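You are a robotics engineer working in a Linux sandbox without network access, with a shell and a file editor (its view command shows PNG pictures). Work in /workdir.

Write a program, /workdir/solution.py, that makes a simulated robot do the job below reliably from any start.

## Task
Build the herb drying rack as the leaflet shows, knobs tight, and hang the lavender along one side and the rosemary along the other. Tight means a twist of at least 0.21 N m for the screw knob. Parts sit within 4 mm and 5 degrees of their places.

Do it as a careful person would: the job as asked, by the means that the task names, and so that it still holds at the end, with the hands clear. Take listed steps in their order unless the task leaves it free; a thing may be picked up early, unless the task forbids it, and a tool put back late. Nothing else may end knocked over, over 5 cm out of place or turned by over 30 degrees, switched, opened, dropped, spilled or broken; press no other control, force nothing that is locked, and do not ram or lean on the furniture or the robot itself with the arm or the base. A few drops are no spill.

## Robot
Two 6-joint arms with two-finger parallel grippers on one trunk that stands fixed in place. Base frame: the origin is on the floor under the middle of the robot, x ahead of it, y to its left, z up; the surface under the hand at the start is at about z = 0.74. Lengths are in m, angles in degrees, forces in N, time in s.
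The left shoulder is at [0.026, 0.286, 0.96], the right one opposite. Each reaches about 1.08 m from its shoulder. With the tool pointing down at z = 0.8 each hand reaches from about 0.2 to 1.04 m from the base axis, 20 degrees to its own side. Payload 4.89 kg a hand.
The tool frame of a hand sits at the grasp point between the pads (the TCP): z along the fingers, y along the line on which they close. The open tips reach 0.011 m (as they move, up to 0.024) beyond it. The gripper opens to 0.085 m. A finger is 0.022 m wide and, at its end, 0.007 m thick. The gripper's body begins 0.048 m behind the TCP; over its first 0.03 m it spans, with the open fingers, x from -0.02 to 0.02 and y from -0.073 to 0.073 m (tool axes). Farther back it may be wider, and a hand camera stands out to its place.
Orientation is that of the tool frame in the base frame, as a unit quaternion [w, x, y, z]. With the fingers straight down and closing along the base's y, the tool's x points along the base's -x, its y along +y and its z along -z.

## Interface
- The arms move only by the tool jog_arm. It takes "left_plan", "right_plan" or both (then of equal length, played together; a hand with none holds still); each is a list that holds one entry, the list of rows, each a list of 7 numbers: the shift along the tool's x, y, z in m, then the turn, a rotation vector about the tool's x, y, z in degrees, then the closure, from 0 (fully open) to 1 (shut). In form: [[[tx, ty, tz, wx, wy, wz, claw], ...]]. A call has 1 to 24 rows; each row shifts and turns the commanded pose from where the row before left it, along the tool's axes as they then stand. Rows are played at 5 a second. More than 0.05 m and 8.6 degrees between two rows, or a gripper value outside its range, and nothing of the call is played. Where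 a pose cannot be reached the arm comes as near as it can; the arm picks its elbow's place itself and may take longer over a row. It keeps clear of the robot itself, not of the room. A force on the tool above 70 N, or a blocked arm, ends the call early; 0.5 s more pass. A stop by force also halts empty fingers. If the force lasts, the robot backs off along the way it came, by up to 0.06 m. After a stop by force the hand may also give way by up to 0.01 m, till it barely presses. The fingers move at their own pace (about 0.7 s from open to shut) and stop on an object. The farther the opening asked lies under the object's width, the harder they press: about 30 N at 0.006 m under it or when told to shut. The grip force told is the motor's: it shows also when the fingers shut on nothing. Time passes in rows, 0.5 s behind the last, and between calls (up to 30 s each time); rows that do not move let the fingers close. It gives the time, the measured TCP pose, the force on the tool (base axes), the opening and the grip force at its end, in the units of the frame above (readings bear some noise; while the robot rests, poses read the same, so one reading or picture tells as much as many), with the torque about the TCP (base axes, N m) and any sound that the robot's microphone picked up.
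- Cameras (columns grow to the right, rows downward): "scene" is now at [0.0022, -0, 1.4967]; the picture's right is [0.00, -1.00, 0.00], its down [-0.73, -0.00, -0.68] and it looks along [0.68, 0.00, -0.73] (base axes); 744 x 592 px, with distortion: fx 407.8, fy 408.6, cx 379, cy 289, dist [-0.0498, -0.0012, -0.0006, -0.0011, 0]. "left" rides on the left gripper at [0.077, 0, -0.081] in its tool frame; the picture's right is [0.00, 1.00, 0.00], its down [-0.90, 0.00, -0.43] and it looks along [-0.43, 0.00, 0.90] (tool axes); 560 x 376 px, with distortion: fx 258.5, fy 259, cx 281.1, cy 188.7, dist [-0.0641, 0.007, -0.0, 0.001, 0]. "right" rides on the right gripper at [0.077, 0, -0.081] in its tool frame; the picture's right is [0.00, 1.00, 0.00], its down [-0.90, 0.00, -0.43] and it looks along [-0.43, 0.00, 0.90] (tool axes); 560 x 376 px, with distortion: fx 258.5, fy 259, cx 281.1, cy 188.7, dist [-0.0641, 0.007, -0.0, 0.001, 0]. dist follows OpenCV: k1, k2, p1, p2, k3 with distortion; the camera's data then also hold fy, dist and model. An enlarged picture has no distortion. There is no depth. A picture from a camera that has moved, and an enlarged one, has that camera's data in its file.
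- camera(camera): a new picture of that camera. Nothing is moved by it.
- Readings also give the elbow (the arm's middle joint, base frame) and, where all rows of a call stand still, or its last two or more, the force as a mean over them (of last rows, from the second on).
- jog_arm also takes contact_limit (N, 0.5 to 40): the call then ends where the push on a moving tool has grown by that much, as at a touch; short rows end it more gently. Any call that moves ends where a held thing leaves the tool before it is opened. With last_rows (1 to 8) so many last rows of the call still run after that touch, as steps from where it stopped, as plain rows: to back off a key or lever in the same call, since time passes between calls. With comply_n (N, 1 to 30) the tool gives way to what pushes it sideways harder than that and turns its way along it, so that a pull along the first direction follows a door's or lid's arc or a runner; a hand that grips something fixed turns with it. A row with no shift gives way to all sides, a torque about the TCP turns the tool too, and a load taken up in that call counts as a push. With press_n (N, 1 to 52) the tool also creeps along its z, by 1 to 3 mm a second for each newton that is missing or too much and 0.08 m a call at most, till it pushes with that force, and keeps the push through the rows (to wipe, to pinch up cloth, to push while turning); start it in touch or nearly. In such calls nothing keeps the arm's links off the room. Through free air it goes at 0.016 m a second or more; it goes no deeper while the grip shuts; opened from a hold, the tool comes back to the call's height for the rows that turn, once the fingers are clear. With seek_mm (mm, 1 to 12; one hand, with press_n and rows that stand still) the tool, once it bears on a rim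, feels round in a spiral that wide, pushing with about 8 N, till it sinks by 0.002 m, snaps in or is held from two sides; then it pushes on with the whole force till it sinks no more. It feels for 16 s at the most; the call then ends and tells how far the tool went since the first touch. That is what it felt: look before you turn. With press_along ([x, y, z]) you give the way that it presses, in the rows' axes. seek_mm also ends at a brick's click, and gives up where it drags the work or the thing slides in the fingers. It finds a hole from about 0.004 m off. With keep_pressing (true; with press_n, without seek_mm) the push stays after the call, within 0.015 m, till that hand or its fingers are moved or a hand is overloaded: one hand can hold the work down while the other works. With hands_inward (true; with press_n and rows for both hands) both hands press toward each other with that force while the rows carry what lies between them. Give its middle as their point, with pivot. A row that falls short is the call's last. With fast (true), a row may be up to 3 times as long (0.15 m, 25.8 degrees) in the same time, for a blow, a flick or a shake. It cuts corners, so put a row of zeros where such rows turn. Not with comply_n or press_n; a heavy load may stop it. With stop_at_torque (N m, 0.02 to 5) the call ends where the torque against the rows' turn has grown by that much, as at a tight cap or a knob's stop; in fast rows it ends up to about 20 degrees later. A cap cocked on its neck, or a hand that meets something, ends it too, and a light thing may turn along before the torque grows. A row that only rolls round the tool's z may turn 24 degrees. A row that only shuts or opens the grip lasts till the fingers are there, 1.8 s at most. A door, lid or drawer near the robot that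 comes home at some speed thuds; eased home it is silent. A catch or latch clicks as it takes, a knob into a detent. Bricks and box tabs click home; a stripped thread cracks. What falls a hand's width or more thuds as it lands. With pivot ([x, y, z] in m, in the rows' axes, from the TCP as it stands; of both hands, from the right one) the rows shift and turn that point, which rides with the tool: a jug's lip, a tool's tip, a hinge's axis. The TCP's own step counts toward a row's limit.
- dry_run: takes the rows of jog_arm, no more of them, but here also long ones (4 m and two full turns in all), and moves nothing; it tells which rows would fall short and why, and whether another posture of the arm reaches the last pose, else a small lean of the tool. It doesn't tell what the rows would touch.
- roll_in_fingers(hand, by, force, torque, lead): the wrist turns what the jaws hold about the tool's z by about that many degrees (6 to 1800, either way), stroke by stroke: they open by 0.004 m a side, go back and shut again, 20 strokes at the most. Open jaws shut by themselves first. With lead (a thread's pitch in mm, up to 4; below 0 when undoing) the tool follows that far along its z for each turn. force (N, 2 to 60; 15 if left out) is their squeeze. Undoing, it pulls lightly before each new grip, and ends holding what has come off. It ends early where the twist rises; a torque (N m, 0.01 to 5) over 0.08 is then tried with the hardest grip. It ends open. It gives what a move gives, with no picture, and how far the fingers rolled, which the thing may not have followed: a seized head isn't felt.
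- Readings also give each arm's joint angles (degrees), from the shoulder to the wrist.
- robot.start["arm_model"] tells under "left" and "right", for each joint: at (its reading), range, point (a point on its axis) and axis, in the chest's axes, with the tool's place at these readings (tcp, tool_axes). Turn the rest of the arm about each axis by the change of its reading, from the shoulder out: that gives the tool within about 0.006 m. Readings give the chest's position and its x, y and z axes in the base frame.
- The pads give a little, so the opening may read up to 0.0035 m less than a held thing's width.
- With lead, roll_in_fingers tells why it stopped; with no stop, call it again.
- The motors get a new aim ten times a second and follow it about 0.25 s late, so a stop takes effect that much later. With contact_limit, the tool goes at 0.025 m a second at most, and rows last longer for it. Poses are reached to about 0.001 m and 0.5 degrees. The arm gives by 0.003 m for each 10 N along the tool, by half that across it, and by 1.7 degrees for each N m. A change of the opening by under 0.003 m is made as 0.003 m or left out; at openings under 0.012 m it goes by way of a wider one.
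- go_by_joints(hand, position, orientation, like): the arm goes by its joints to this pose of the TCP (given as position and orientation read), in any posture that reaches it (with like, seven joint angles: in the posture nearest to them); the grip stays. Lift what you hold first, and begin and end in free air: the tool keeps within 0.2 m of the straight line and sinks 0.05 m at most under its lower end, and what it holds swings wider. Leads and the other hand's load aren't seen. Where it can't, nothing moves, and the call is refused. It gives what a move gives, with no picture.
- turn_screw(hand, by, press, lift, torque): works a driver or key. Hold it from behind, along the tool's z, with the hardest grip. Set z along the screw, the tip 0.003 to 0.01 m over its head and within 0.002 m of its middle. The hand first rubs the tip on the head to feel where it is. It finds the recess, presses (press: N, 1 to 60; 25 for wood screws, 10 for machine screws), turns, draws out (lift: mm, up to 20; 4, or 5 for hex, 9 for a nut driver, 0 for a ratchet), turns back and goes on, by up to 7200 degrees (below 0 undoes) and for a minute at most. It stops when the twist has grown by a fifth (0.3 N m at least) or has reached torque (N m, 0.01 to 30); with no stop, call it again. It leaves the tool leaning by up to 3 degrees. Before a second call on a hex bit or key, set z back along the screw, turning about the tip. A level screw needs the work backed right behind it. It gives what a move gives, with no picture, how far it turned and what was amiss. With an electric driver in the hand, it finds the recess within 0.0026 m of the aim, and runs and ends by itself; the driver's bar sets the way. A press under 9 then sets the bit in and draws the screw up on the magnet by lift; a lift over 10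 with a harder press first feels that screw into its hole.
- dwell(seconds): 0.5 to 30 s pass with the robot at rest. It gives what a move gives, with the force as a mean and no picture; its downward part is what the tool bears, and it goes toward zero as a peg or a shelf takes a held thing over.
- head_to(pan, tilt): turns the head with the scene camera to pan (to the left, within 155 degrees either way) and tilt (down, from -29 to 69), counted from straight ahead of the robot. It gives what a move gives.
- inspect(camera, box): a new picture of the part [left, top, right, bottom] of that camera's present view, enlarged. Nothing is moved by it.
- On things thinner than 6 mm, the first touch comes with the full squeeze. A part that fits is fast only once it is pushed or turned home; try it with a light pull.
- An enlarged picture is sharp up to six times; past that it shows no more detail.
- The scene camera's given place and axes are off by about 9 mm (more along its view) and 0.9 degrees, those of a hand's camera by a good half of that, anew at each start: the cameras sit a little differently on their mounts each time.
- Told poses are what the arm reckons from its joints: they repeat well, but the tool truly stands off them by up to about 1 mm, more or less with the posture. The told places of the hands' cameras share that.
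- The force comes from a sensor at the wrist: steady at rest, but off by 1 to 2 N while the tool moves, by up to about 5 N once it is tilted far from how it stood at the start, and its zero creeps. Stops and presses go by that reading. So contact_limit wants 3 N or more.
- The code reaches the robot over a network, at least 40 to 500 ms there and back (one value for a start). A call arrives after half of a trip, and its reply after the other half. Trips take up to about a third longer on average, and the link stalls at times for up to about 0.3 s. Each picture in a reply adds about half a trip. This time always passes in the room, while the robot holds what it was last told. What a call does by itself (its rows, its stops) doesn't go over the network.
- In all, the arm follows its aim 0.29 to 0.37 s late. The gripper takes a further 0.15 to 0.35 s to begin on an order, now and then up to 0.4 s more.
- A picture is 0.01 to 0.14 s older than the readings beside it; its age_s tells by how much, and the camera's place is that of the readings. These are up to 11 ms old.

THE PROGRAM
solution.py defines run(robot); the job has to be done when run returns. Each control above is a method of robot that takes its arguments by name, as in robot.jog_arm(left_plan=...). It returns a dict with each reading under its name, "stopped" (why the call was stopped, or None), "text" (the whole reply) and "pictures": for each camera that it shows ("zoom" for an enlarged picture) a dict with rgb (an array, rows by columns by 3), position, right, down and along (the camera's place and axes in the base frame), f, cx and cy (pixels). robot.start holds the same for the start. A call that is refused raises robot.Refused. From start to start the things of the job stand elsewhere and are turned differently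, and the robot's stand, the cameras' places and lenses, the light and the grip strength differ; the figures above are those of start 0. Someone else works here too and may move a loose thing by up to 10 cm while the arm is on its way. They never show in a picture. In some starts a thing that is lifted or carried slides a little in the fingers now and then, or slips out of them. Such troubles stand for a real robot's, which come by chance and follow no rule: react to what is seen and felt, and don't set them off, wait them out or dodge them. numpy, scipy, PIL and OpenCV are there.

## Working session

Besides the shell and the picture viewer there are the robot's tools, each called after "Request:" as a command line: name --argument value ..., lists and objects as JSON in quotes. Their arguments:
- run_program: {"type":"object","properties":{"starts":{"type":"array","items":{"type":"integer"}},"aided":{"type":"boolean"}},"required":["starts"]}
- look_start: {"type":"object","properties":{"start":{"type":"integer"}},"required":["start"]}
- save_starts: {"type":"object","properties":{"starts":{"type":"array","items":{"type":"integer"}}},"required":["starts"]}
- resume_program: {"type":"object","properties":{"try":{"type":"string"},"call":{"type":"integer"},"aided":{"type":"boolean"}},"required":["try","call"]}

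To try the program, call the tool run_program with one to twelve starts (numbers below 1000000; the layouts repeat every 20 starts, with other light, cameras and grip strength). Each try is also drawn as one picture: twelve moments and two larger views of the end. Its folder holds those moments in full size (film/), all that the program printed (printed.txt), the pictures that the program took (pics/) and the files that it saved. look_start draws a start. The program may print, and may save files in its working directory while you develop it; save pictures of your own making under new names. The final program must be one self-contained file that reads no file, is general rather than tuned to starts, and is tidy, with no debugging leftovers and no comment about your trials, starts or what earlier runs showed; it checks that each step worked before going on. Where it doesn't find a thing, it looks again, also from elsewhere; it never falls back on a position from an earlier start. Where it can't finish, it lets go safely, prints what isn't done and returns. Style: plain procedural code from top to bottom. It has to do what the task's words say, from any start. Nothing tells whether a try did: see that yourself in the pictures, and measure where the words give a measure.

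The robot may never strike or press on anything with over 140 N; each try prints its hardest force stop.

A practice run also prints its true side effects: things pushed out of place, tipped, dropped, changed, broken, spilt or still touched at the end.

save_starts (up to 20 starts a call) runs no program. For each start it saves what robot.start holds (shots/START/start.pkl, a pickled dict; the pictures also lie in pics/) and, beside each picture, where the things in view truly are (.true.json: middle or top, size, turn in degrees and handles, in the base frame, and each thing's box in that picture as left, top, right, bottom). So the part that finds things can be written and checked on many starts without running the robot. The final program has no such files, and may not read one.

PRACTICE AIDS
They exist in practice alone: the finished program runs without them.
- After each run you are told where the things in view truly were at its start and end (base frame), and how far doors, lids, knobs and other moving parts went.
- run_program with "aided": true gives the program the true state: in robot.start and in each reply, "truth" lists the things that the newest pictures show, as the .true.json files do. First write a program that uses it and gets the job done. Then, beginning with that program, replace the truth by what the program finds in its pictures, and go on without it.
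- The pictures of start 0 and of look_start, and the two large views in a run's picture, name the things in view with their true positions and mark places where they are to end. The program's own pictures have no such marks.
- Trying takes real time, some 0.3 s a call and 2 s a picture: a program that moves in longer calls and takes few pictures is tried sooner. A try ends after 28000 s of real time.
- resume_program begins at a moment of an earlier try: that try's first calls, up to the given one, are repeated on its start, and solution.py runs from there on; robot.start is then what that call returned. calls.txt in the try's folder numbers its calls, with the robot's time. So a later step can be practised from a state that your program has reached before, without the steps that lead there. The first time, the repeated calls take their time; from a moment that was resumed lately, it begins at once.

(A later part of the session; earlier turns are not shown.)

```bash
cd /workdir && cat src/c_vision.py
```

```text
# ---------------------------------------------------------------------------------------------------------- pictures

def pose_of(shot):
    u, _, vt = np.linalg.svd(np.array([shot["right"], shot["down"], shot["along"]]).T)
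    return np.array(shot["position"]), u @ vt


def look(camera, points=None):
    """An undistorted picture, enlarged so that it just shows the points."""
    lens = S["lens"][camera]
    height, width = lens["rgb"].shape[:2]
    box = np.array([0, 0, width, height])
    if points is not None:
        told = S["scene"] if camera == "scene" else chain(tool(camera), (CAMERA_PLACE, CAMERA_AXES.T))
        seen = within(nudged(told, S["error"][camera]), np.reshape(points, (-1, 3)))
        xy = np.clip(seen[:, :2] / np.maximum(seen[:, 2:], 0.02), -1.3, 1.3)
        uv = xy * (1 + lens["dist"][0] * (xy ** 2).sum(1, keepdims=True)) * lens["f"] + [lens["cx"], lens["cy"]]
        size = box[2:] * np.clip(((np.ptp(uv, axis=0) + 8) / box[2:]).max(), 1 / 6, 1)
        corner = np.clip((uv.min(0) + uv.max(0) - size) / 2, 0, box[2:] - size)
        box = np.r_[corner, corner + size]
    reply = S["robot"].inspect(camera=camera, box=[int(round(v)) for v in box])
    log_truth(reply)  #DBG
    shot = reply["pictures"]["zoom"]
    pic = {"camera": camera, "told": pose_of(shot), "rgb": shot["rgb"], "f": shot["f"],
           "middle": np.array([shot["cx"], shot["cy"]])}
    pic["pose"] = nudged(pic["told"], S["error"][camera])
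    if camera == "scene":
        S["scene"] = pic["told"]
    else:
        pic["tool"] = chain(pic["told"], inverse((CAMERA_PLACE, CAMERA_AXES.T)))
        pic["opening"] = opening(camera)
        place, axes = told_tool(camera)
        S["bias"][camera] = pic["tool"][0] - place, pic["tool"][1] @ axes.T
    log_pic(pic)  #DBG
    return pic


def project(pic, points, pose=None):
    seen = within(pose or pic["pose"], points)
    return seen[..., :2] / np.maximum(seen[..., 2:], 1e-3) * pic["f"] + pic["middle"]


def sample(image, uv):
    uv = uv.astype(np.float32)
    return cv2.remap(image, uv[..., 0], uv[..., 1], cv2.INTER_LINEAR, borderMode=cv2.BORDER_REPLICATE)


def covered(pic, bodies):
    """A mask of what lies behind these bodies, each given by points that span it."""
    mask = np.zeros(pic["rgb"].shape[:2], np.uint8)
    for points in bodies:
        cv2.fillConvexPoly(mask, cv2.convexHull(project(pic, points).clip(-5000, 5000).astype(np.int32)), 1)
    return cv2.dilate(mask, np.ones((5, 5)))


def in_view(pic, points, past_fingers=True):
    """Which of the points lie in the picture and are not hidden by the camera's own gripper or by what it holds."""
    uv = project(pic, points)
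    seen = ((uv > 3) & (uv < np.array(pic["rgb"].shape[1::-1]) - 4)).all(-1)
    if "held" in pic:
        seen &= sample(pic["held"], uv[None])[0] == 0
    if "tool" in pic and past_fingers:
        eye, local = within(pic["tool"], pic["pose"][0]), within(pic["tool"], points)
        half, tip = pic["opening"] / 2, tip_reach(pic["opening"])
        slant = (half - 0.0055) / (tip + 0.0324)
        for x in (0.018, 0.011, 0.0, -0.011):
            share = (eye[0] - x) / np.maximum(eye[0] - local[..., 0], 1e-6)
            y = np.abs(eye[1] + share * (local[..., 1] - eye[1])) - half
            back = tip - eye[2] - share * (local[..., 2] - eye[2])
            finger = (x < 0.012) & (back > -0.001) & (y > 0.0005) & (y < 0.009 + 0.4 * back)
            linkage = (back > 0.033) & (y > -0.0005 - slant * (back - 0.036)) & (y < back - 0.008)
            seen &= ~((share < 1) & (finger | linkage))
    return seen


# ------------------------------------------------------------------------------------------------------ edge fitting
# An outline is an array of short strokes, each a pair of points on an edge of the part.

def line(a, b, count, trim=0.1):
    a, b = np.array(a, float), np.array(b, float)
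    points = a + (b - a) * np.linspace(trim, 1 - trim, count)[:, None]
    return np.stack([points, points + (b - a) / np.linalg.norm(b - a) * 1e-4], 1)


def ring(middle, radius, count, first=0.0, last=360.0):
    angles = np.radians(first + (last - first) * (np.arange(count)[:, None] + 0.5) / count + [0, 0.5])
    return middle + radius * np.stack([np.cos(angles), np.sin(angles), 0 * angles], -1)


def frame(middle, half_x, half_y, count_x, count_y, trim=0.1):
    ends = middle + np.array([[-1, -1, 0], [1, -1, 0], [1, 1, 0], [-1, 1, 0], [-1, -1, 0]]) * [half_x, half_y, 0]
    return np.concatenate([line(ends[k], ends[k + 1], (count_x, count_y)[k % 2], trim) for k in range(4)])


def flanks(eye, radius, top, bottom, count):
    """The two lines where an upright cylinder turns out of sight."""
    away = np.arctan2(eye[1], eye[0])
    spread = np.arccos(min(1.0, radius / max(np.hypot(eye[0], eye[1]), 1e-6)))
    feet = [radius * np.array([np.cos(away + s * spread), np.sin(away + s * spread), 0]) for s in (-1, 1)]
    return np.concatenate([line(foot + top * UP, foot + bottom * UP, count) for foot in feet])


def edges_near(pic, strokes, normals, reach):
    """The offsets, in pixels along each stroke's normal, and the strengths of the likeliest edges near it."""
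    if "smooth" not in pic:
        pic["smooth"] = cv2.GaussianBlur(12 * np.sqrt(pic["rgb"].astype(np.float32) + 4), (0, 0), 0.9)
    steps = np.arange(-np.ceil(reach) - 1.5, np.ceil(reach) + 1.6, 0.5)
    across = strokes[:, :1] + normals[:, None] * steps[:, None]
    along = normals[:, None, ::-1] * [1, -1]
    profile = np.mean([sample(pic["smooth"], across + k * along) for k in (-3, -1, 1, 3)], 0)
    slope = np.linalg.norm(profile[:, 2:] - profile[:, :-2], axis=2)
    a, b, c = slope[:, :-2], slope[:, 1:-1], slope[:, 2:]
    strength = ((b > a) & (b >= c) & (b > 1.6)) * b / (b + 5)
    offset = steps[2:-2] + np.clip(0.25 * (a - c) / np.minimum(a - 2 * b + c, -1e-6), -0.5, 0.5)
    likeliest = np.argsort(-strength * np.exp(-(steps[2:-2] / reach) ** 2), axis=1)[:, :10]
    return np.take_along_axis(offset, likeliest, 1), np.take_along_axis(strength, likeliest, 1)


def matches(offsets, strengths, shifts, width=1.0):
    """How well each stroke, once it is shifted, matches each of the edges near it."""
    return strengths / (1 + ((offsets - shifts[..., None]) / (1.5 * width)) ** 2) ** 2


def best_of_many(offsets, strengths, slopes, gain):
    """Scatters guesses widely, then ever more narrowly around the best of them.  Gives the very best."""
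    dice, count = np.random.default_rng(0), slopes.shape[1]
    guesses = np.r_[np.zeros((1, count)), 1.3 * dice.normal(size=(1500, count))]
    offsets, strengths = offsets.astype(np.float32), strengths.astype(np.float32)
    for width in (3.0, 2.2, 1.6, 1.2, 1.0):
        match = matches(offsets, strengths, (guesses @ slopes.T).astype(np.float32), width).max(2)
        best = guesses[np.argsort(0.5 * (guesses ** 2).sum(1) - gain * match.sum(1))[:40]]
        scatter = np.linalg.cholesky(np.linalg.inv(slopes.T @ slopes / len(slopes) / width ** 2 + np.eye(count)))
        guesses = np.r_[best, np.repeat(best, 14, 0) + 0.7 * dice.normal(size=(560, count)) @ scatter.T]
    return best[0]


def fit_edges(pics, model, spreads, past_fingers=True):
    """Finds the numbers, each expected within its spread of zero, that lay a model's outlines on the pictures' edges.

    model(numbers) gives for each picture the outline and the camera's pose.  Gives the numbers, their support (the
    share of the visible strokes that lie on an edge, in the worst picture), and a merit by which fits are compared.
    """
    spreads, numbers = np.array(spreads, float), np.zeros(len(spreads))
    for wide in (True, False, False):
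        found, models = [], [model((numbers + step) * spreads) for step in np.r_[[0 * numbers], np.eye(len(numbers)) / 50]]
        for pic, shapes in zip(pics, zip(*models)):
            (outline, pose), (uv, *moved) = shapes[0], [project(pic, *shape) for shape in shapes]
            normals = (uv[:, 1] - uv[:, 0])[:, ::-1] * [-1, 1]
            normals /= np.linalg.norm(normals, axis=1, keepdims=True) + 1e-12
            slopes = 50 * ((np.array(moved) - uv)[:, :, 0] * normals).sum(2).T
            noise = 0.4 + 0.00015 * pic["f"] / np.median(np.linalg.norm(outline[:, 0] - pose[0], axis=1))
            reach = np.clip(3 * np.percentile(np.linalg.norm(slopes, axis=1), 90) * wide, 2 + 4 * noise, 90)
            offsets, strengths = edges_near(pic, uv, normals, reach)
            seen = in_view({**pic, "pose": pose}, outline[:, 0], past_fingers)
            found.append((offsets / noise, strengths * seen[:, None], slopes / noise, seen))
        offsets, strengths, slopes, seen = (np.concatenate(part) for part in zip(*found))
        gain, rows = min(1.0, 40 / max(seen.sum(), 1)), np.arange(len(seen))
        change = best_of_many(offsets, strengths, slopes, 1.5 * gain) if wide else 0 * numbers
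        for _ in range(4):
            match = matches(offsets, strengths, slopes @ change)
            nearest = rows, match.argmax(1)
            weighted = slopes.T * 1.5 * gain * match[nearest]
            change = np.linalg.solve(weighted @ slopes + np.eye(len(numbers)), weighted @ offsets[nearest] - numbers)
        numbers = numbers + change
    on_edge = ((np.abs(offsets - (slopes @ change)[:, None]) < 1.6) & (strengths > 0)).any(1)
    merit = (match[nearest].sum() - 0.3 * seen.sum()) * min(1.0, 40 / len(seen)) * 1.5 - 0.5 * numbers @ numbers
    log_fit(pics, [project(pic, *shape) for pic, shape in zip(pics, model(numbers * spreads))], on_edge, seen)  #DBG
    shares = np.split(on_edge, np.cumsum([len(entry[3]) for entry in found])[:-1])
    return numbers * spreads, min(hit.sum() / max(entry[3].sum(), 12) for hit, entry in zip(shares, found)), merit


def fit_part(pics, outline, starts, spreads):
    """The pose of a part that fits the pictures best, sought near each of the starts, and the share on its edges.

    outline(eye) is the part's outline as seen from a place in its own frame.
    """
    def fit(pose, spreads):
        shapes = [outline(within(pose, pic["pose"][0])) for pic in pics]
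        change, support, merit = fit_edges(
            pics, lambda v: [(at(nudged(pose, v), shape), pic["pose"]) for shape, pic in zip(shapes, pics)], spreads)
        return nudged(pose, change), support, merit

    fits = [fit(start, spreads) for start in starts]
    part, support, merit = max([fits[0][:2] + (fits[0][2] + 1,)] + fits[1:], key=lambda fit: fit[2])
    log_job(pics, outline, starts, spreads, part, support, merit)  #DBG
    return part, support


def around(pose, *steps):
    """The pose nudged by all combinations of the steps, given for each of its six freedoms; the least nudge first."""
    changes = np.stack(np.meshgrid(*steps, *[[0]] * (6 - len(steps))), -1).reshape(-1, 6)
    order = np.linalg.norm(changes * [1, 1, 1, 0.001, 0.001, 0.001], axis=1).argsort()
    return [nudged(pose, change) for change in changes[order]]


def lying(shift, spin):
    """Spreads for a part that rests flat at a known height."""
    return [shift, shift, 0.0003, 0.05, 0.05, spin]


# ---------------------------------------------------------------------------------------------- outlines of the parts

def pad_outline(width):
    half, tip, strokes = width / 2, tip_reach(width), []
    slant = np.array([0.066, tip + 0.081]) / np.hypot(0.066, tip + 0.081)
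    crest_x, crest_z = 0.006 + 0.005 * slant[1], tip - 0.005 + 0.005 * slant[0]
    for inner, rubber, outer in np.outer((-1, 1), half + np.array([0, 0.0015, 0.0065])):
        strokes += [line((-0.006, inner, tip), (0.006, inner, tip), 10),
                    line((-0.011, inner, tip - 0.005), (-0.011, inner, tip - 0.022), 10),
                    line((0.011, outer, tip - 0.005), (0.011, outer, tip - 0.0375), 10),
                    line((0.011, rubber, tip - 0.005), (0.011, rubber, tip - 0.0375), 8),
                    line((crest_x, inner, crest_z), (crest_x, outer, crest_z), 8, 0.2),
                    line((0.011, rubber, tip - 0.0375), (0.011, outer, tip - 0.0375), 5, 0.2)]
    return np.concatenate(strokes)


def box_outline(eye, size, top, foot, rounding, counts):
    """For each side of a box its foot where the side faces the eye, and else its top."""
    half, strokes = np.array(size) / 2, []
    for axis, side in ((0, -1), (0, 1), (1, -1), (1, 1)):
        out, along = side * np.eye(3)[axis], np.eye(3)[1 - axis] * (half[1 - axis] - rounding)
        middle = out * half[axis] + UP * (foot if eye @ out - half[axis] > 0.02 * eye[2] else top)
        strokes.append(line(middle - along, middle + along, counts[axis], 0.03))
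    return np.concatenate(strokes)


def base_outline(eye):
    """The sides, and the sockets and recesses that are still empty."""
    strokes = [box_outline(eye, BASE_SIZE, 0.0, foot, 0.002, (9, 13)) for foot in (0.0, -BASE_SIZE[2])]
    for side in (-1, 1):
        if ("post", side) not in S["placed"]:
            strokes.append(frame((side * SOCKET_AT, 0, 0), 0.0113, 0.0113, 5, 5, 0.15))
        if ("dish", side) not in S["placed"]:
            strokes.append(frame((side * RECESS_AT, 0, 0), 0.0513, 0.0303, 8, 5))
    return np.concatenate(strokes)


def dish_outline(eye):
    return box_outline(eye, DISH_SIZE, -0.0004, 0.004 - DISH_SIZE[2], 0.007, (12, 16))


def post_outline(eye):
    """The top and the two long edges that bound the shaft; the origin is the middle of the wooden top."""
    half = POST_SIDE / 2
    feet = np.array([[-1, -1, 0], [1, -1, 0], [1, 1, 0], [-1, 1, 0]]) * (half - 0.0002)
    bearing = fold(np.degrees(np.arctan2(feet[:, 1] - eye[1], feet[:, 0] - eye[0])), 360,
                   np.degrees(np.arctan2(-eye[1], -eye[0])))
    strokes = [frame((0, 0, -0.0003), half - 0.0002, half - 0.0002, 6, 6, 0.15), stud_outline(eye)]
    if np.hypot(eye[0], eye[1]) > 0.03:
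        strokes += [line(foot, foot - 0.15 * UP, 12, 0.03) for foot in feet[[bearing.argmin(), bearing.argmax()]]]
    return np.concatenate(strokes)


def stud_outline(eye):
    """The tip, and the flanks down to where the rail begins; the origin is that of the post."""
    away = np.degrees(np.arctan2(eye[1], eye[0]))
    return np.concatenate([ring(STUD_LENGTH * UP, 0.002, 6, away + 135, away + 225),
                           ring(STUD_LENGTH * UP, 0.002, 4, away - 60, away + 60),
                           flanks(eye, 0.003, STUD_LENGTH - 0.001, RAIL_SIZE[2] + 0.001, 6)])


def held_post_outline(eye):
    """What the hand's camera, on the post's -x side, sees of it between and below the fingers."""
    half = POST_SIDE / 2 - 0.0002
    strokes = [line((x, -0.009, z), (x, 0.009, z), 12, 0) for x, z in (
        (half, -0.0003), (-half, -0.0003), (-half, 0.0012 - POST_LENGTH))]
    strokes += [line((-half, y, -0.045), (-half, y, 0.01 - POST_LENGTH), 10, 0) for y in (-half, half)]
    return np.concatenate(strokes + [stud_outline(eye), ring(STUD_LENGTH * UP, 0.002, 8)])


def rail_outline(eye):
    length, half = RAIL_SIZE[0] / 2, RAIL_SIZE[1] / 2
    strokes = []
    for s in (-1, 1):
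        stops = sorted([-length, length] + [s * x + t for x in SLOTS_AT for t in (-0.006, 0.006)])
        strokes += [line((s * length, -half, 0), (s * length, half, 0), 8), ring((s * SOCKET_AT, 0, 0), 0.00375, 12)]
        strokes += [line((a, s * half, 0), (b, s * half, 0), 6) for a, b in zip(stops[::2], stops[1::2])]
        for x in s * np.array(SLOTS_AT):
            strokes += [line((x - 0.011, s * 0.005, 0), (x + 0.011, s * 0.005, 0), 4, 0.15),
                        line((x - 0.006, s * 0.0096, -POCKET_DEPTH), (x + 0.006, s * 0.0096, -POCKET_DEPTH), 2, 0.3)]
            for t in (-1, 1):
                strokes += [line((x + t * 0.011, s * 0.005, 0), (x + t * 0.011, s * 0.027, 0), 3, 0.2),
                            line((x + t * 0.006, s * 0.0096, -POCKET_DEPTH),
                                 (x + t * 0.006, s * 0.027, -POCKET_DEPTH), 3, 0.2)]
    return np.concatenate(strokes)


def rail_end_outline(side):
    """An outline of just one end of the rail, with the hole for the stud."""
    def outline(eye):
        ends = frame((side * (RAIL_SIZE[0] / 2 - 0.022), 0, 0), 0.022, RAIL_SIZE[1] / 2, 12, 12, 0.04)
        return np.concatenate([ends[side * ends[:, 0, 0] > RAIL_SIZE[0] / 2 - 0.043],
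                               ring((side * SOCKET_AT, 0, 0), 0.00375, 8)])
    return outline


def knob_outline(eye):
    """The edge of the top, and those stretches of the belly and of the foot that face the eye."""
    away, slant = np.degrees(np.arctan2(eye[1], eye[0])), max(np.hypot(eye[0], eye[1]) / abs(eye[2]), 0.1)
    belly, foot = np.degrees(np.arccos([-0.1 / slant, 0.1 / slant]))
    return np.concatenate([ring(-0.0017 * UP, 0.0127, 24), ring(-0.006 * UP, 0.0136, 16, away - belly, away + belly),
                           ring(-0.017 * UP, 0.0132, int(foot / 6), away - foot, away + foot)])


def collar_outline(eye):
    """The collar's upper half; the origin is the middle of the collar's end, and the herbs lie along -z."""
    away = np.degrees(np.arctan2(eye[1], eye[0]))
    strokes = [ring(0 * UP, COLLAR_RADIUS, 12, away - 75, away + 75)]
    if eye[2] > 0:
        strokes.append(ring(0 * UP, COLLAR_RADIUS, 16, away + 90, away + 270))
    if np.hypot(eye[0], eye[1]) > 0.03:
        strokes.append(flanks(eye, COLLAR_RADIUS, 0, -COLLAR_LENGTH * 0.6, 6))
    return np.concatenate(strokes)


def bunch_outline(eye):
    """The collar and the neck."""
    away, end = np.degrees(np.arctan2(eye[1], eye[0])), -COLLAR_LENGTH
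    strokes = [collar_outline(eye), ring(end * UP, COLLAR_RADIUS - 0.0003, 12, away - 75, away + 75),
               flanks(eye, NECK_RADIUS, end - 0.014, end - 0.03, 8)]
    if eye[2] < end:
        strokes += [ring(end * UP, COLLAR_RADIUS - 0.0003, 5, away + a, away + a + 45) for a in (100, 215)]
    return np.concatenate(strokes)
```

```bash
cd /workdir && cat src/d_finding.py
```

```text
# ---------------------------------------------------------------------------------------------------- finding by colour

def chroma(rgb):
    """Each pixel's tint as a complex number: how much redder, and how much bluer, than green it is."""
    logs = np.log(cv2.GaussianBlur(rgb.astype(np.float32), (0, 0), 0.8) + 6)
    return logs[..., 0] - logs[..., 1] + 1j * (logs[..., 2] - logs[..., 1])


def grey_point(shot):
    """The tint that the grey table top has in one of the first pictures."""
    pic = {"pose": pose_of(shot), "rgb": shot["rgb"], "f": shot["f"], "middle": np.array([shot["cx"], shot["cy"]])}
    grid = plan_grid((0.45, TABLE_LOW[1]), TABLE_HIGH)[::3, ::3].reshape(-1, 2)
    points = np.c_[grid, np.full(len(grid), TABLE)]
    column, row = project(pic, points[in_view(pic, points)]).astype(int).T
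    light = shot["rgb"].max(2)[row, column]
    tint = chroma(shot["rgb"])[row, column][light >= np.median(light)]
    grey = np.median(tint.real) + 1j * np.median(tint.imag)
    for radius in (0.2, 0.12, 0.08):
        grey = tint[np.abs(tint - grey) < radius].mean()
    return grey


def colour_map(pic, name):
    """How well each pixel matches a colour, from 0 to 1."""
    if name not in pic:
        tint, light = chroma(pic["rgb"]) - S["grey"][pic["camera"]], pic["rgb"].max(2).astype(float)
        if name == "pale":
            match = np.clip((0.22 - np.abs(tint)) / 0.08, 0, 1) * np.clip((light - 40) / 20, 0, 1)
        else:
            hue, width, least, darkest = COLOURS[name]
            match = np.clip(2 - 2 * np.abs(fold(np.angle(tint, deg=True) - hue, 360)) / width, 0, 1)
            match *= np.clip((np.abs(tint) - least) / 0.08, 0, 1) * np.clip((light - darkest) / 15, 0, 1)
        pic[name] = match.astype(np.float32)
    return pic[name]


def plan_grid(low, high):
    return np.stack(np.meshgrid(*(np.arange(a, b, CELL) for a, b in zip(low[:2], high[:2])), indexing="ij"), -1)


def plan_view(pic, colour, grid, z):
    """The colour as seen from straight above, for what lies at the height z.

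    What is out of view, or hidden by parts that are in their places, counts a half.
    """
    points = np.dstack([grid, np.full(grid.shape[:2], z)])
    blur = 0.4 * CELL * pic["f"] / max(pic["pose"][0][2] - z, 0.05)
    if colour == "edge":
        logs = cv2.GaussianBlur(np.log(pic["rgb"].max(2).astype(np.float32) + 10), (0, 0), blur + 0.6)
        slope = np.hypot(*np.gradient(sample(logs, project(pic, points))))
        view = np.clip(cv2.dilate(slope, np.ones((3, 3))) / 0.02 - 1, 0, 1)
    else:
        view = sample(cv2.GaussianBlur(colour_map(pic, colour), (0, 0), blur), project(pic, points))
    rack = covered(pic, [at(pose, corners(*EXTENTS[kind])) for (kind, _), pose in S["placed"].items()])
    return np.where(in_view(pic, points) & (sample(rack, project(pic, points)) == 0), view, 0.5).astype(np.float32)


def patch(half_x, half_y, x=0.0, y=0.0):
    cells = plan_grid((-half_x, -half_y), (half_x, half_y)).reshape(-1, 2)
    return cells - cells.mean(0) + [x, y]


def sides(half_x, half_y, width):
    """Four strips around a rectangle."""
    return [strip for s in (-1, 1) for strip in (patch(half_x, width / 2, 0, s * (half_y + width / 2)),
                                                 patch(width / 2, half_y, s * (half_x + width / 2), 0))]


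def pattern(kind):
    """A part's looks, and the yaws to try.

    The looks are layers of (colour, height over the support, weight, points); at a weight under 0 the colour is absent.
    """
    if kind in ("base", "rail"):
        colour, (x, y, z) = ("brown", np.array(BASE_SIZE) / 2) if kind == "base" else ("wood", np.array(RAIL_SIZE) / 2)
        return ([(colour, z, 1, patch(x / 2, y, s * x / 2)) for s in (-1, 1)]
                + [(colour, z, -1, strip) for strip in sides(x + z / 2, y + z / 2, 0.012)]), range(0, 180, 4)
    if kind == "dish":
        return ([("pale", 0.012, 1, patch(0.046, 0.025)), ("edge", 0.004, -0.4, patch(0.03, 0.01)),
                 ("pale", 0.012, -0.5, np.concatenate(sides(0.053, 0.033, 0.007)))]
                + [("edge", 0.016, 1, strip) for strip in sides(0.048, 0.027, 0.003)]), range(0, 180, 6)
    if kind == "knob":
        return ([("brown", 0.012, 1, patch(0.008, 0.008)), ("wood", 0.012, -1, patch(0.016, 0.016))]
                + [("brown", 0.012, -1, strip) for strip in sides(0.019, 0.019, 0.007)]), [0]
    if kind == "post":
        return ([("wood", z, 1, patch(0.008, 0.008)) for z in (0.01, 0.07, 0.13, 0.183)]
                + [("wood", z, -1, np.concatenate(sides(h, h, 0.007))) for z, h in ((0, 0.02), (0.186, 0.014))]), [0]
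    head, other = ("purple", "green") if kind == "lavender" else ("green", "purple")
    return ([("wood", 0.01, 1, patch(0.008, 0.003, 0.009, s * 0.005)) for s in (-1, 1)]
            + [("wood", 0.01, -1, patch(0.004, 0.008, -0.008)), ("green", 0.01, -1, patch(0.005, 0.003, -0.011)),
               ("pale", 0.011, -1, patch(0.008, 0.002, 0.03)), ("pale", 0.012, -1, patch(0.03, 0.003, 0.07)),
               ("wood", 0.01, -1, np.concatenate([patch(0.012, 0.003, 0.034, s * 0.01) for s in (-1, 1)])),
               (head, 0.014, 1, patch(0.014, 0.008, 0.112)),
               (other, 0.014, -1, patch(0.014, 0.008, 0.112))]), range(0, 360, 4)


def search(pic, kind, low, high, floor):
    """The places between low and high where the picture shows such a part, as (score, x, y, yaw), the best first."""
    layers, yaws = pattern(kind)
    size = int(max(np.linalg.norm(points, axis=1).max() for *_, points in layers) / CELL) + 2
    grid = plan_grid(np.array(low[:2]) - size * CELL, np.array(high[:2]) + size * CELL)
    views = {(colour, z): plan_view(pic, colour, grid, floor + z) for colour, z, *_ in layers}
    best, best_yaw = np.zeros(grid.shape[:2]), np.zeros(grid.shape[:2])
    for yaw in yaws:
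        score = 1.0
        for colour, z, weight, points in layers:
            cells = np.rint(points @ turn([0, 0, yaw])[:2, :2].T / CELL).astype(int)
            first = np.minimum(cells.min(0), 0)
            kernel = np.zeros(np.maximum(cells.max(0), 0) - first + 1, np.float32)
            np.add.at(kernel, tuple((cells - first).T), 1 / len(points))
            share = cv2.filter2D(views[colour, z], -1, kernel, anchor=(int(-first[1]), int(-first[0])))
            score = score * ((weight < 0) + weight * share)
        best_yaw[score > best] = yaw
        best = np.maximum(best, score)
    best, best_yaw, grid = (a[size:-size, size:-size] for a in (best, best_yaw, grid))
    found, apart = [], {"base": 0.1, "rail": 0.1, "dish": 0.05, "post": 0.05}.get(kind, 0.024)
    while best.max() > 0.1 and len(found) < 10:
        cell = np.unravel_index(best.argmax(), best.shape)
        found.append((best[cell], *grid[cell], best_yaw[cell]))
        best[np.linalg.norm(grid - grid[cell], axis=2) < apart] = 0
    return found
```

```bash
cd /workdir && sed -n 1,420p src/e_steps.py
```

```text
def outline_of(kind):
    return {"base": base_outline, "dish": dish_outline, "post": post_outline, "rail": rail_outline,
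            "knob": knob_outline}.get(kind, bunch_outline)


def resting(kind, x, y, yaw, floor):
    """The pose of a part that rests on a support at the height floor."""
    if kind in HERBS:
        return np.array([x, y, floor + COLLAR_RADIUS]), turn([0, 0, yaw]) @ turn([0, -93, 0])
    middle, half = EXTENTS[kind]
    return flat(x, y, floor + half[2] - middle[2], fold(yaw, 180, -30))


def worth(kind, score, x, y, yaw):
    """A find's score; more for a part of the rack on the tray, and none off the stretch from the table's front to
    the leaflet."""
    pose, half = S["tray"]
    place = within(pose, [x, y, 0])
    on_tray = kind in WIDTHS and kind not in HERBS and (np.abs(place) < half)[:2].all()
    return score * (1 + on_tray) * (-half[0] - 0.06 < place[0] < half[0] + LEAFLET_BEHIND_TRAY)


def spot(pic, kind, low, high, floor, least=0.0):
    """The rough poses of the parts of a kind that the picture shows, the likeliest first."""
    found = [entry for entry in search(pic, kind, low, high, floor) if worth(kind, *entry)]
    found.sort(key=lambda entry: -worth(kind, *entry))
    log("spot", kind, [np.round(f, 3).tolist() for f in found[:6]])  #DBG
    return [resting(kind, *entry[1:], floor) for entry in found if entry[0] > least]


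def survey():
    """A picture of the whole table from the scene camera."""
    park(*HANDS)
    return look("scene", corners((0.7, 0.05, S["table"]), (0.27, 0.6, 0)))


def find_tray(pic):
    """The pose and the half sizes of the blue tray of parts; its x points away from the robot."""
    grid = plan_grid(TABLE_LOW, TABLE_HIGH)
    blue = cv2.morphologyEx(np.uint8(plan_view(pic, "blue", grid, S["table"]) > 0.6), cv2.MORPH_OPEN, np.ones((2, 2)))
    shapes = cv2.findContours(cv2.dilate(blue, np.ones((7, 7))), cv2.RETR_EXTERNAL, cv2.CHAIN_APPROX_SIMPLE)[0]
    if not shapes or max(map(cv2.contourArea, shapes)) * CELL ** 2 < 0.03:
        raise Trouble("the tray of parts is not in sight")
    box = cv2.boxPoints(cv2.minAreaRect(max(shapes, key=cv2.contourArea)))[:, ::-1] * CELL + grid[0, 0]
    pose = flat(*box.mean(0), 0, fold(np.degrees(np.arctan2(*(box[1] - box[0])[::-1])), 90))
    return pose, np.abs(within(pose, np.c_[box, np.zeros(4)])).max(0) - 3 * CELL


def support_under(kind):
    return S["table"] + TRAY_FLOOR * (kind != "base")


def note_parts(pic, kinds):
    for kind in kinds:
        S["seen"][kind] = spot(pic, kind, TABLE_LOW, TABLE_HIGH, support_under(kind))[:6]


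def viewpoint(target, yaw, height, back):
    """A tool pose at a height over the target, and back from it so that the camera comes more nearly over it."""
    axes = down(yaw)
    return target - back * axes[:, 0] + height * UP, axes


def look_from_above(view, height, points=None):
    """A picture by the left hand from this view.  From afar the hand comes at the height over the table."""
    near = gap(tool("left")[0], view[0]) < 0.07
    travel("left", view, min(height, view[0][2] - S["table"]) if near else max(height, 0.27))
    return look("left", points)


def grasp_yaw(kind, part):
    if kind in HERBS:
        return np.degrees(np.arctan2(part[1][1, 2], part[1][0, 2]))
    return fold(yaw_of(part[1]), 90) if kind == "post" else fold(yaw_of(part[1]), 180, -30)


def measure(pic, kind, rough):
    """The exact pose of a resting part from its rough one, or None where its edges are not there.

    The part may also lie on another one, and so be nearer to the camera.
    """
    sight = (rough[0] - pic["pose"][0]) / (rough[0] - pic["pose"][0])[2]
    starts = [(rough[0] + level * sight, rough[1]) for level in (0, 0.012, 0.026)]
    tilt = 1.5 if kind in ("dish", "rail") else 0.3
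    spreads = [0.005, 0.005, 0.002, tilt, tilt, 0.01 if kind == "knob" else 3]
    if kind in HERBS:
        spreads = [0.002, 0.003, 0.004, 3, 1, 0.01]
    elif kind == "post":
        starts = around(rough, [0], [0], [0], [0], [0], (0, 15, -15, 30, -30, 45))
    elif kind == "base":
        starts = around(rough, (0, -0.008, 0.008), [0])
    part, support = fit_part([pic], outline_of(kind), starts, spreads)
    return part if support > (0.62 if kind in ("base", "post") else 0.72) else None


def look_closely(hand, kind, guess):
    """Goes over a guessed pose and follows the part there till it is in plain view.  Gives its pose, or None."""
    height, back = {"base": (0.23, 0.0), "dish": (0.08, 0.04), "post": (0.07, 0.03), "rail": (0.13, 0.02),
                    "knob": (0.06, 0.05)}.get(kind, (0.1, 0.0))
    for _ in range(3):
        yaw = grasp_yaw(kind, guess)
        view = leaned(hand, viewpoint(guess[0], yaw, height, back))
        while clearance(view, opening(hand)) < 0.012:
            view = leaned(hand, raised(view, 0.02))
        for other in HANDS:
            if other != hand and gap(tool(other)[0], view[0]) < 0.2:
                park(other)
        travel(hand, view, 0.27 if gap(tool(hand)[0], guess[0]) > 0.08 or clearance(tool(hand), OPEN) < 0.06 else 0)
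        pic = S["view"] = look(hand)
        roughs = spot(pic, kind, guess[0] - 0.13, guess[0] + 0.13, support_under(kind), LEAST_SCORES[kind])[:5]
        roughs.sort(key=lambda rough: gap(rough[0], guess[0]))
        part = next(filter(None, (measure(pic, kind, rough) for rough in roughs)), None)
        if part is None:
            return None
        if gap(part[0], guess[0]) < 0.02 and (kind == "knob" or abs(fold(grasp_yaw(kind, part) - yaw, 360)) < 20):
            break
        guess = part
    return part


def locate(hand, kind):
    """Finds a loose part: where one was seen, else by a new look over the table, else by flying over it."""
    for stage in range(6):
        if stage == 1:
            note_parts(survey(), [kind])
        elif stage > 1:
            flyer, across = (("left", 0.3), ("left", 0.55), ("right", -0.2), ("right", -0.5))[stage - 2]
            park(*(other for other in HANDS if other != flyer))
            place = np.array([S["tray"][0][0][0] + 0.04, across, S["table"] + 0.33])
            travel(flyer, (place, down(-90 if flyer == "left" else 90)), 0.3)
            note_parts(look(flyer), [kind])
            if flyer != hand:
                park(flyer)
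        for _ in range(min(3, len(S["seen"][kind]))):
            guess = S["seen"][kind].pop(0)
            part = gap(guess[0], SHOULDERS[hand]) < 0.96 and look_closely(hand, kind, guess)
            if part:
                S["seen"][kind] = [part] + [other for other in S["seen"][kind] if gap(other[0], part[0]) > 0.025]
                return part
    raise Missing(f"no loose {kind} can be found within reach")


# ------------------------------------------------------------------------------------------------------- getting ready

def begin(robot):
    lens = robot.start["pictures"]
    S.clear()
    S.update(robot=robot, reply=robot.start, lens=lens, scene=pose_of(lens["scene"]), table=TABLE, base=None,
             gentle=GENTLE_GRIP, aim={}, claw={}, held={}, seen={}, placed={},
             bias={hand: (np.zeros(3), np.eye(3)) for hand in HANDS},
             error={camera: np.zeros(6) for camera in lens},
             grey={camera: grey_point(lens[camera]) for camera in lens})
    for hand in HANDS:
        S["aim"][hand] = tool(hand)
        set_opening(hand, 0.04)


def calibrate_on_pads(hand):
    """Finds how the hand's camera sits on its mount from its view of the finger pads.  Gives that picture."""
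    for _ in range(3):
        outline = at(tool(hand), pad_outline(opening(hand)))
        pic = look(hand, outline.reshape(-1, 1, 3) + corners((0, 0, 0), 0.006))
        outline, fits = at(pic["tool"], pad_outline(pic["opening"])), []
        for start in np.c_[np.mgrid[-1:2, -1:2, -1:2].reshape(3, -1).T * [0.005, 0.005, 0.007], np.zeros((27, 3))]:
            change, support, merit = fit_edges([pic], lambda v: [(outline, nudged(pic["told"], start + v))],
                                               [0.002, 0.002, 0.003, 0.4, 0.4, 0.4], past_fingers=False)
            fits.append((merit, support, start + change))
        _, support, error = max(fits, key=lambda fit: fit[0])
        log("pads", hand, round(support, 2), (error * [1e3, 1e3, 1e3, 1, 1, 1]).round(2))  #DBG
        if support > 0.8:
            S["error"][hand] = error
            return pic
        move(hand, (S["aim"][hand][0], turn([0, 0, -40]) @ S["aim"][hand][1]))
    raise Trouble(f"the {hand} camera does not show the finger pads clearly")


def calibrate_on_base(pads, base):
    """Refines the left camera's error and the base's pose from two opposite views.  Sets the table's height."""
    views = []
    for yaw in (55, -95):
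        travel("left", viewpoint(base[0], yaw, 0.23, 0.0), 0.26)
        views.append(look("left", at(base, corners((0, 0, 0), (0.18, 0.085, 0)))))
    S["error"]["left"], S["base"] = agree_on(pads, views, flat(*base[0], yaw_of(base[1])))
    S["table"] = S["base"][0][2] - BASE_SIZE[2]


def agree_on(pads, views, base):
    """The camera's error and the base's pose with which the picture of the pads and the views of the base agree."""
    pics, spreads = [pads] + views, np.array(MOUNT_SPREADS + [0.004, 0.004, 0.004, 1])
    outlines = [pad_outline(pads["opening"])] + [base_outline(within(base, view["pose"][0])) for view in views]
    alone = [pads["tool"]] + [fit_part([view], base_outline, around(base, (0, -0.004, 0.004), [0]),
                                       [0.003, 0.003, 0.002, 0.3, 0.3, 1])[0] for view in views]
    targets = [project(pic, at(pose, outline), nudged(pic["told"], S["error"]["left"]))
               for pic, pose, outline in zip(pics, alone, outlines)]

    def moved(v):
        return nudged(base, np.r_[v[6:9], 0, 0, v[9]])

    def model(v):
        return [(at(pads["tool"] if pic is pads else moved(v), outline), nudged(pic["told"], v[:6]))
                for pic, outline in zip(pics, outlines)]

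    def misses(shares):
        return np.concatenate([0.5 * (project(pic, *shape) - target).ravel()
                               for pic, shape, target in zip(pics, model(shares * spreads), targets)] + [shares])

    first = least_squares(misses, np.zeros(10)).x * spreads
    change, support, _ = fit_edges(pics, lambda v: model(first + v), spreads / 4, past_fingers=False)
    log("cal", ((first + change)[:6] * [1e3, 1e3, 1e3, 1, 1, 1]).round(2), round(support, 2), (1e3 * moved(first + change)[0]).round(1))  #DBG
    if support < 0.7:
        raise Trouble("the views of the base do not agree")
    return (first + change)[:6], moved(first + change)


def get_ready():
    """Looks the table over, calibrates the cameras and notes where the parts are."""
    pic = survey()
    S["tray"] = find_tray(pic)
    note_parts(pic, ["base"])
    calibrate_on_pads("right")
    pads = calibrate_on_pads("left")
    calibrate_on_base(pads, locate("left", "base"))
    starts = around(S["base"], (0, -0.018, 0.018), (0, -0.018, 0.018))
    seen, support = fit_part([pic], base_outline, starts, [0.007, 0.007, 0.003, 0.3, 0.3, 0.7])
    if support > 0.7:
        S["error"]["scene"][:3] += (S["base"][0] - seen[0]) @ pic["pose"][1]
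        pic["pose"] = nudged(pic["told"], S["error"]["scene"])
        S["tray"] = find_tray(pic)
    note_parts(pic, WIDTHS)


def farthest_reach(base):
    """How far from the left shoulder the work on a rack with this base goes."""
    places = at(base, [(s * x, t * y, 0) for s in (-1, 1) for t in (-1, 1) for x, y in ((SOCKET_AT, 0), (0.08, 0.05))])
    return max(gap(place, SHOULDERS["left"]) for place in places)


def room_around(base):
    """The least distances from the base to the tray of parts, to the herbs' tray and to the trays' front."""
    tray, half = S["tray"]
    rim = at(base, frame((0, 0, 0), BASE_SIZE[0] / 2, BASE_SIZE[1] / 2, 30, 12, 0)[:, 0])
    herbs = [at(bunch, -z * UP) for kind in HERBS for bunch in S["seen"][kind][:4] for z in (0, 0.07, BUNCH_LENGTH)]
    on_tray = within(tray, rim)[:, :2]
    return np.array([(np.abs(on_tray) - half[:2]).max(1).min(),
                     min([np.linalg.norm(rim[:, :2] - herb[:2], axis=1).min() - 0.045 for herb in herbs], default=1.0),
                     on_tray[:, 0].min() + half[0]])


def bring_base_near():
    """Where the rack would stand beyond the left arm's reach, pulls the base nearer by the rib between its recesses."""
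    def moved(change):
        return base[0] + [change[0], change[1], 0], turn([0, 0, change[2]]) @ base[1]

    def cost(change):
        return np.hypot(*change[:2]) + abs(change[2]) / 300 + 5 * max(0, farthest_reach(moved(change)) - RACK_REACH + 0.02)

    base = S["base"]
    least = np.minimum(room_around(base) - 0.001, [0.025, 0.015, 0.0])
    changes = np.mgrid[-0.2:0.001:0.01, -0.04:0.2:0.01, -20:21:10].reshape(3, -1).T
    change = next(change for change in sorted(changes, key=cost)
                  if all((room_around(moved(share * change)) > least).all() for share in (0.5, 1)))
    log("shift", change, farthest_reach(base), farthest_reach(moved(change)), room_around(base), room_around(moved(change)))  #DBG
    if farthest_reach(base) < max(RACK_REACH, farthest_reach(moved(change)) + 0.005):
        return
    rib = base[0] + (tip_reach(0.02) - RECESS_DEPTH) * UP, down(fold(yaw_of(base[1]) + 90, 180))
    travel("left", raised(rib, 0.012), 0.26, width=0.02)
    feel("left", raised(rib, -0.004), step=0.003)
    if abs(tool("left")[0][2] - rib[0][2]) < 0.0035:
        move("left", raised(tool("left"), 0.0012))
        if 0.004 < grip("left", 0) < 0.012:
            hold = chain(inverse(S["aim"]["left"]), base)
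            feel("left", chain(moved(change), inverse(hold)), limit=18)
            base = chain(tool("left"), hold)
        grip("left", 0.025)
    S["seen"]["base"] = [flat(*base[0], yaw_of(base[1]))]
    find_base()


def find_base():
    """Finds the base anew.  What is mounted on it has gone along with it."""
    S["seen"]["base"].append(S["base"])
    old, found = S["base"], locate("left", "base")
    S["base"] = flat(*found[0][:2], old[0][2], fold(yaw_of(found[1]), 180, yaw_of(old[1])))
    S["placed"] = {key: chain(S["base"], chain(inverse(old), part)) for key, part in S["placed"].items()}


# ------------------------------------------------------------------------------------------------ taking and holding

def holding(hand):
    """Whether the hand still has what it took."""
    return hand in S["held"] and opening(hand) > S["held"][hand]["least"] and squeeze(hand) > 2


def shut_on(hand, kind, free_push):
    """Shuts the fingers.  Shuts them anew where they squeeze a bunch too hard, or where their tips bear on something."""
    wide = S["claw"][hand]
    for last in (False, False, True):
        grip(hand, S["gentle"] * (kind in HERBS))
        hard = kind in HERBS and not S["held"] and squeeze(hand) > 1.25 * GENTLE_FORCE
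        bearing = kind not in HERBS and push(hand) > free_push + 3
        if last or not (hard or bearing):
            return opening(hand)
        if hard:
            S["gentle"] += (WIDTHS[kind] - S["gentle"]) * (1 - GENTLE_FORCE / squeeze(hand))
            S["gentle"] = min(S["gentle"], WIDTHS[kind] - 0.0024)
        grip(hand, OPEN * (1 - wide))
        if bearing:
            move(hand, drawn_back(tool(hand), 0.002))


def close_on(hand, kind, part, grasp, margin, outline):
    """Takes a part by a grasp that is given in the part's frame; herbs only gently.

    The part is measured once more on the way in.  With the view before, that gives its place in all directions.
    """
    width, lead = WIDTHS[kind], 0.045 if kind == "post" else 0.028
    before = drawn_back(chain(part, grasp), lead)
    travel(hand, before, S["aim"][hand][0][2] - S["table"], width=width + 2 * margin)
    size = 0.012 + np.minimum(EXTENTS[kind][1], [1, 1, 0.03])
    pics = [S["view"], look(hand, at(part, corners((0, 0, -0.01), size)))]
    spreads = {bunch_outline: [0.0013, 0.003, 0.003, 1.5, 1.5, 0.01],
               collar_outline: [0.003, 0.003, 0.001, 0.01, 0.01, 0.01],
               knob_outline: [0.003, 0.003, 0.003, 0.01, 0.01, 0.01]}.get(outline, [0.003, 0.003, 0.003, 0.3, 0.3, 2])
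    part, support = fit_part(pics, outline, [part], spreads)
    if support < 0.35:
        raise Trouble(f"the {kind} is no longer where it was seen")
    grasp, free_push = chain(part, grasp), push(hand)
    if feel(hand, drawn_back(grasp, lead - 0.005), grasp):
        if np.linalg.norm(tool(hand)[0] - grasp[0]) > 0.004:
            move(hand, before)
            raise Trouble(f"the fingers met something on their way to the {kind}")
    least = width - (0.0033 if kind in HERBS else 0.0045)
    if not (least < shut_on(hand, kind, free_push) < width + 0.003 and squeeze(hand) > 2):
        grip(hand, width + 2 * margin)
        move(hand, before)
        raise Trouble(f"the fingers did not shut on the {kind}")
    place, axes = chain(inverse(tool(hand)), part)
    inside = place * [1, 0, 1], axes
    S["held"][hand] = {"kind": kind, "pose": inside, "taken": inside, "least": least, "from": part}
    S["seen"][kind] = [other for other in S["seen"][kind] if np.linalg.norm(other[0] - part[0]) > 0.025]


def let_go(hand, margin=0.005):
    grip(hand, WIDTHS[S["held"].pop(hand)["kind"]] + 2 * margin)


def along_rim(part):
    """The yaw at which the fingers shut along the tray's rim, where the part lies near that."""
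    tray, half = S["tray"]
    to_end, to_side = np.abs(half - np.abs(within(tray, part[0])))[:2]
    return yaw_of(tray[1]) - 90 * (to_side < min(to_end, 0.035))


def take_from_above(kind, part, attempt=0):
    """The left hand takes a part that stands upright.  Later attempts vary the grasp."""
    vary = (0, 1, -1)[attempt % 3]
    yaw = grasp_yaw(kind, part) if kind in LONG else yaw_of(part[1])
    if kind == "knob":
        yaw = along_rim(part) + vary * 45
    grasp = np.array([0.02 * vary * (kind in ("dish", "rail")), 0, tip_reach(WIDTHS[kind]) - DEPTHS[kind]]), down(0)
    spins = {"knob": (0, 45, -45, 90, -90, 135, -135, 180), "post": (0, -90, 90, 180)}.get(kind, (0, 180))
    choices = [flat(*part[0], yaw + spin) for spin in (spins[:1] if kind in HERBS else spins)]
    rooms = [min(clearance(chain(choice, grasp), WIDTHS[kind] + 0.01), 0.002) for choice in choices]
    if max(rooms) < -0.004 and kind not in HERBS:
        raise Trouble(f"there is no room for the hand around the {kind}")
    outline = collar_outline if kind in HERBS else outline_of(kind)
    close_on("left", kind, choices[np.argmax(rooms)], grasp, 0.009 if kind == "post" else 0.0045, outline)


def shift_dish(dish, way):
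    """Pushes a dish a little sideways from inside, to make room for the fingers beside it."""
    inside = chain(flat(*dish[0], grasp_yaw("dish", dish)), ((tip_reach(0.02) - 0.009) * UP, down(0)))
    travel("left", raised(inside, 0.02), 0.06, width=0.02)
    if not feel("left", inside):
        feel("left", (at(inside, (0, 0.025 * way, 0)), inside[1]), limit=5.0)
    move("left", raised(tool("left"), 0.03))


def take_bunch(kind):
    """The right hand lifts a bunch by the lower end of its collar and holds it out; the left takes the upper end."""
    lower_end = np.array([tip_reach(WIDTHS[kind]) - 0.0072, 0, -0.023]), np.array([[0, 0, -1], [0, -1, 0], [-1, 0, 0]])
    close_on("right", kind, locate("right", kind), lower_end, 0.006, bunch_outline)
    tray, half = S["tray"]
    place = np.array([tray[0][0] - half[0] + 0.12, -0.2, S["table"] + 0.28])
    move("right", leaned("right", raised(S["aim"]["right"], 0.07)))
    travel("right", (place, turn([45, 0, 0]) @ down(90)), 0.2)
    if not holding("right"):
        raise Trouble(f"the {kind} slipped out of the fingers")
    bunch = held_part("right")[0], turn([-45, 0, 0])
    travel("left", chain(bunch, viewpoint(0 * UP, 0, 0.045, 0.065)), 0.33, width=0.04)
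    S["view"] = look("left", at(bunch, corners((0, 0, 0), 0.028)))
    starts = around(bunch, [0], (0, -0.006, 0.006), [-0.0015])
    bunch, support = fit_part([S["view"]], collar_outline, starts, [0.002, 0.003, 0.0005, 0.01, 0.01, 0.01])
    if support < 0.55:
        raise Trouble(f"the {kind} is not as it should be in the right hand")
    close_on("left", kind, bunch, ((tip_reach(WIDTHS[kind]) - DEPTHS[kind]) * UP, down(0)), 0.006, collar_outline)
    inside = S["held"]["left"]["pose"][0], down(0)
    S["held"]["left"].update(pose=inside, taken=inside)
    let_go("right", 0.006)
    move("right", drawn_back(S["aim"]["right"], 0.12))


def holder_of(goal, hand="left"):
    """The pose of the tool that puts its part at the goal."""
    return chain(goal, inverse(S["held"][hand]["pose"]))


def held_part(hand="left"):
    return chain(tool(hand), S["held"][hand]["pose"])


def carry(goal, height):
    check_grip()
    travel("left", holder_of(goal), height)
    check_grip()


def check_grip():
    if not holding("left"):
```

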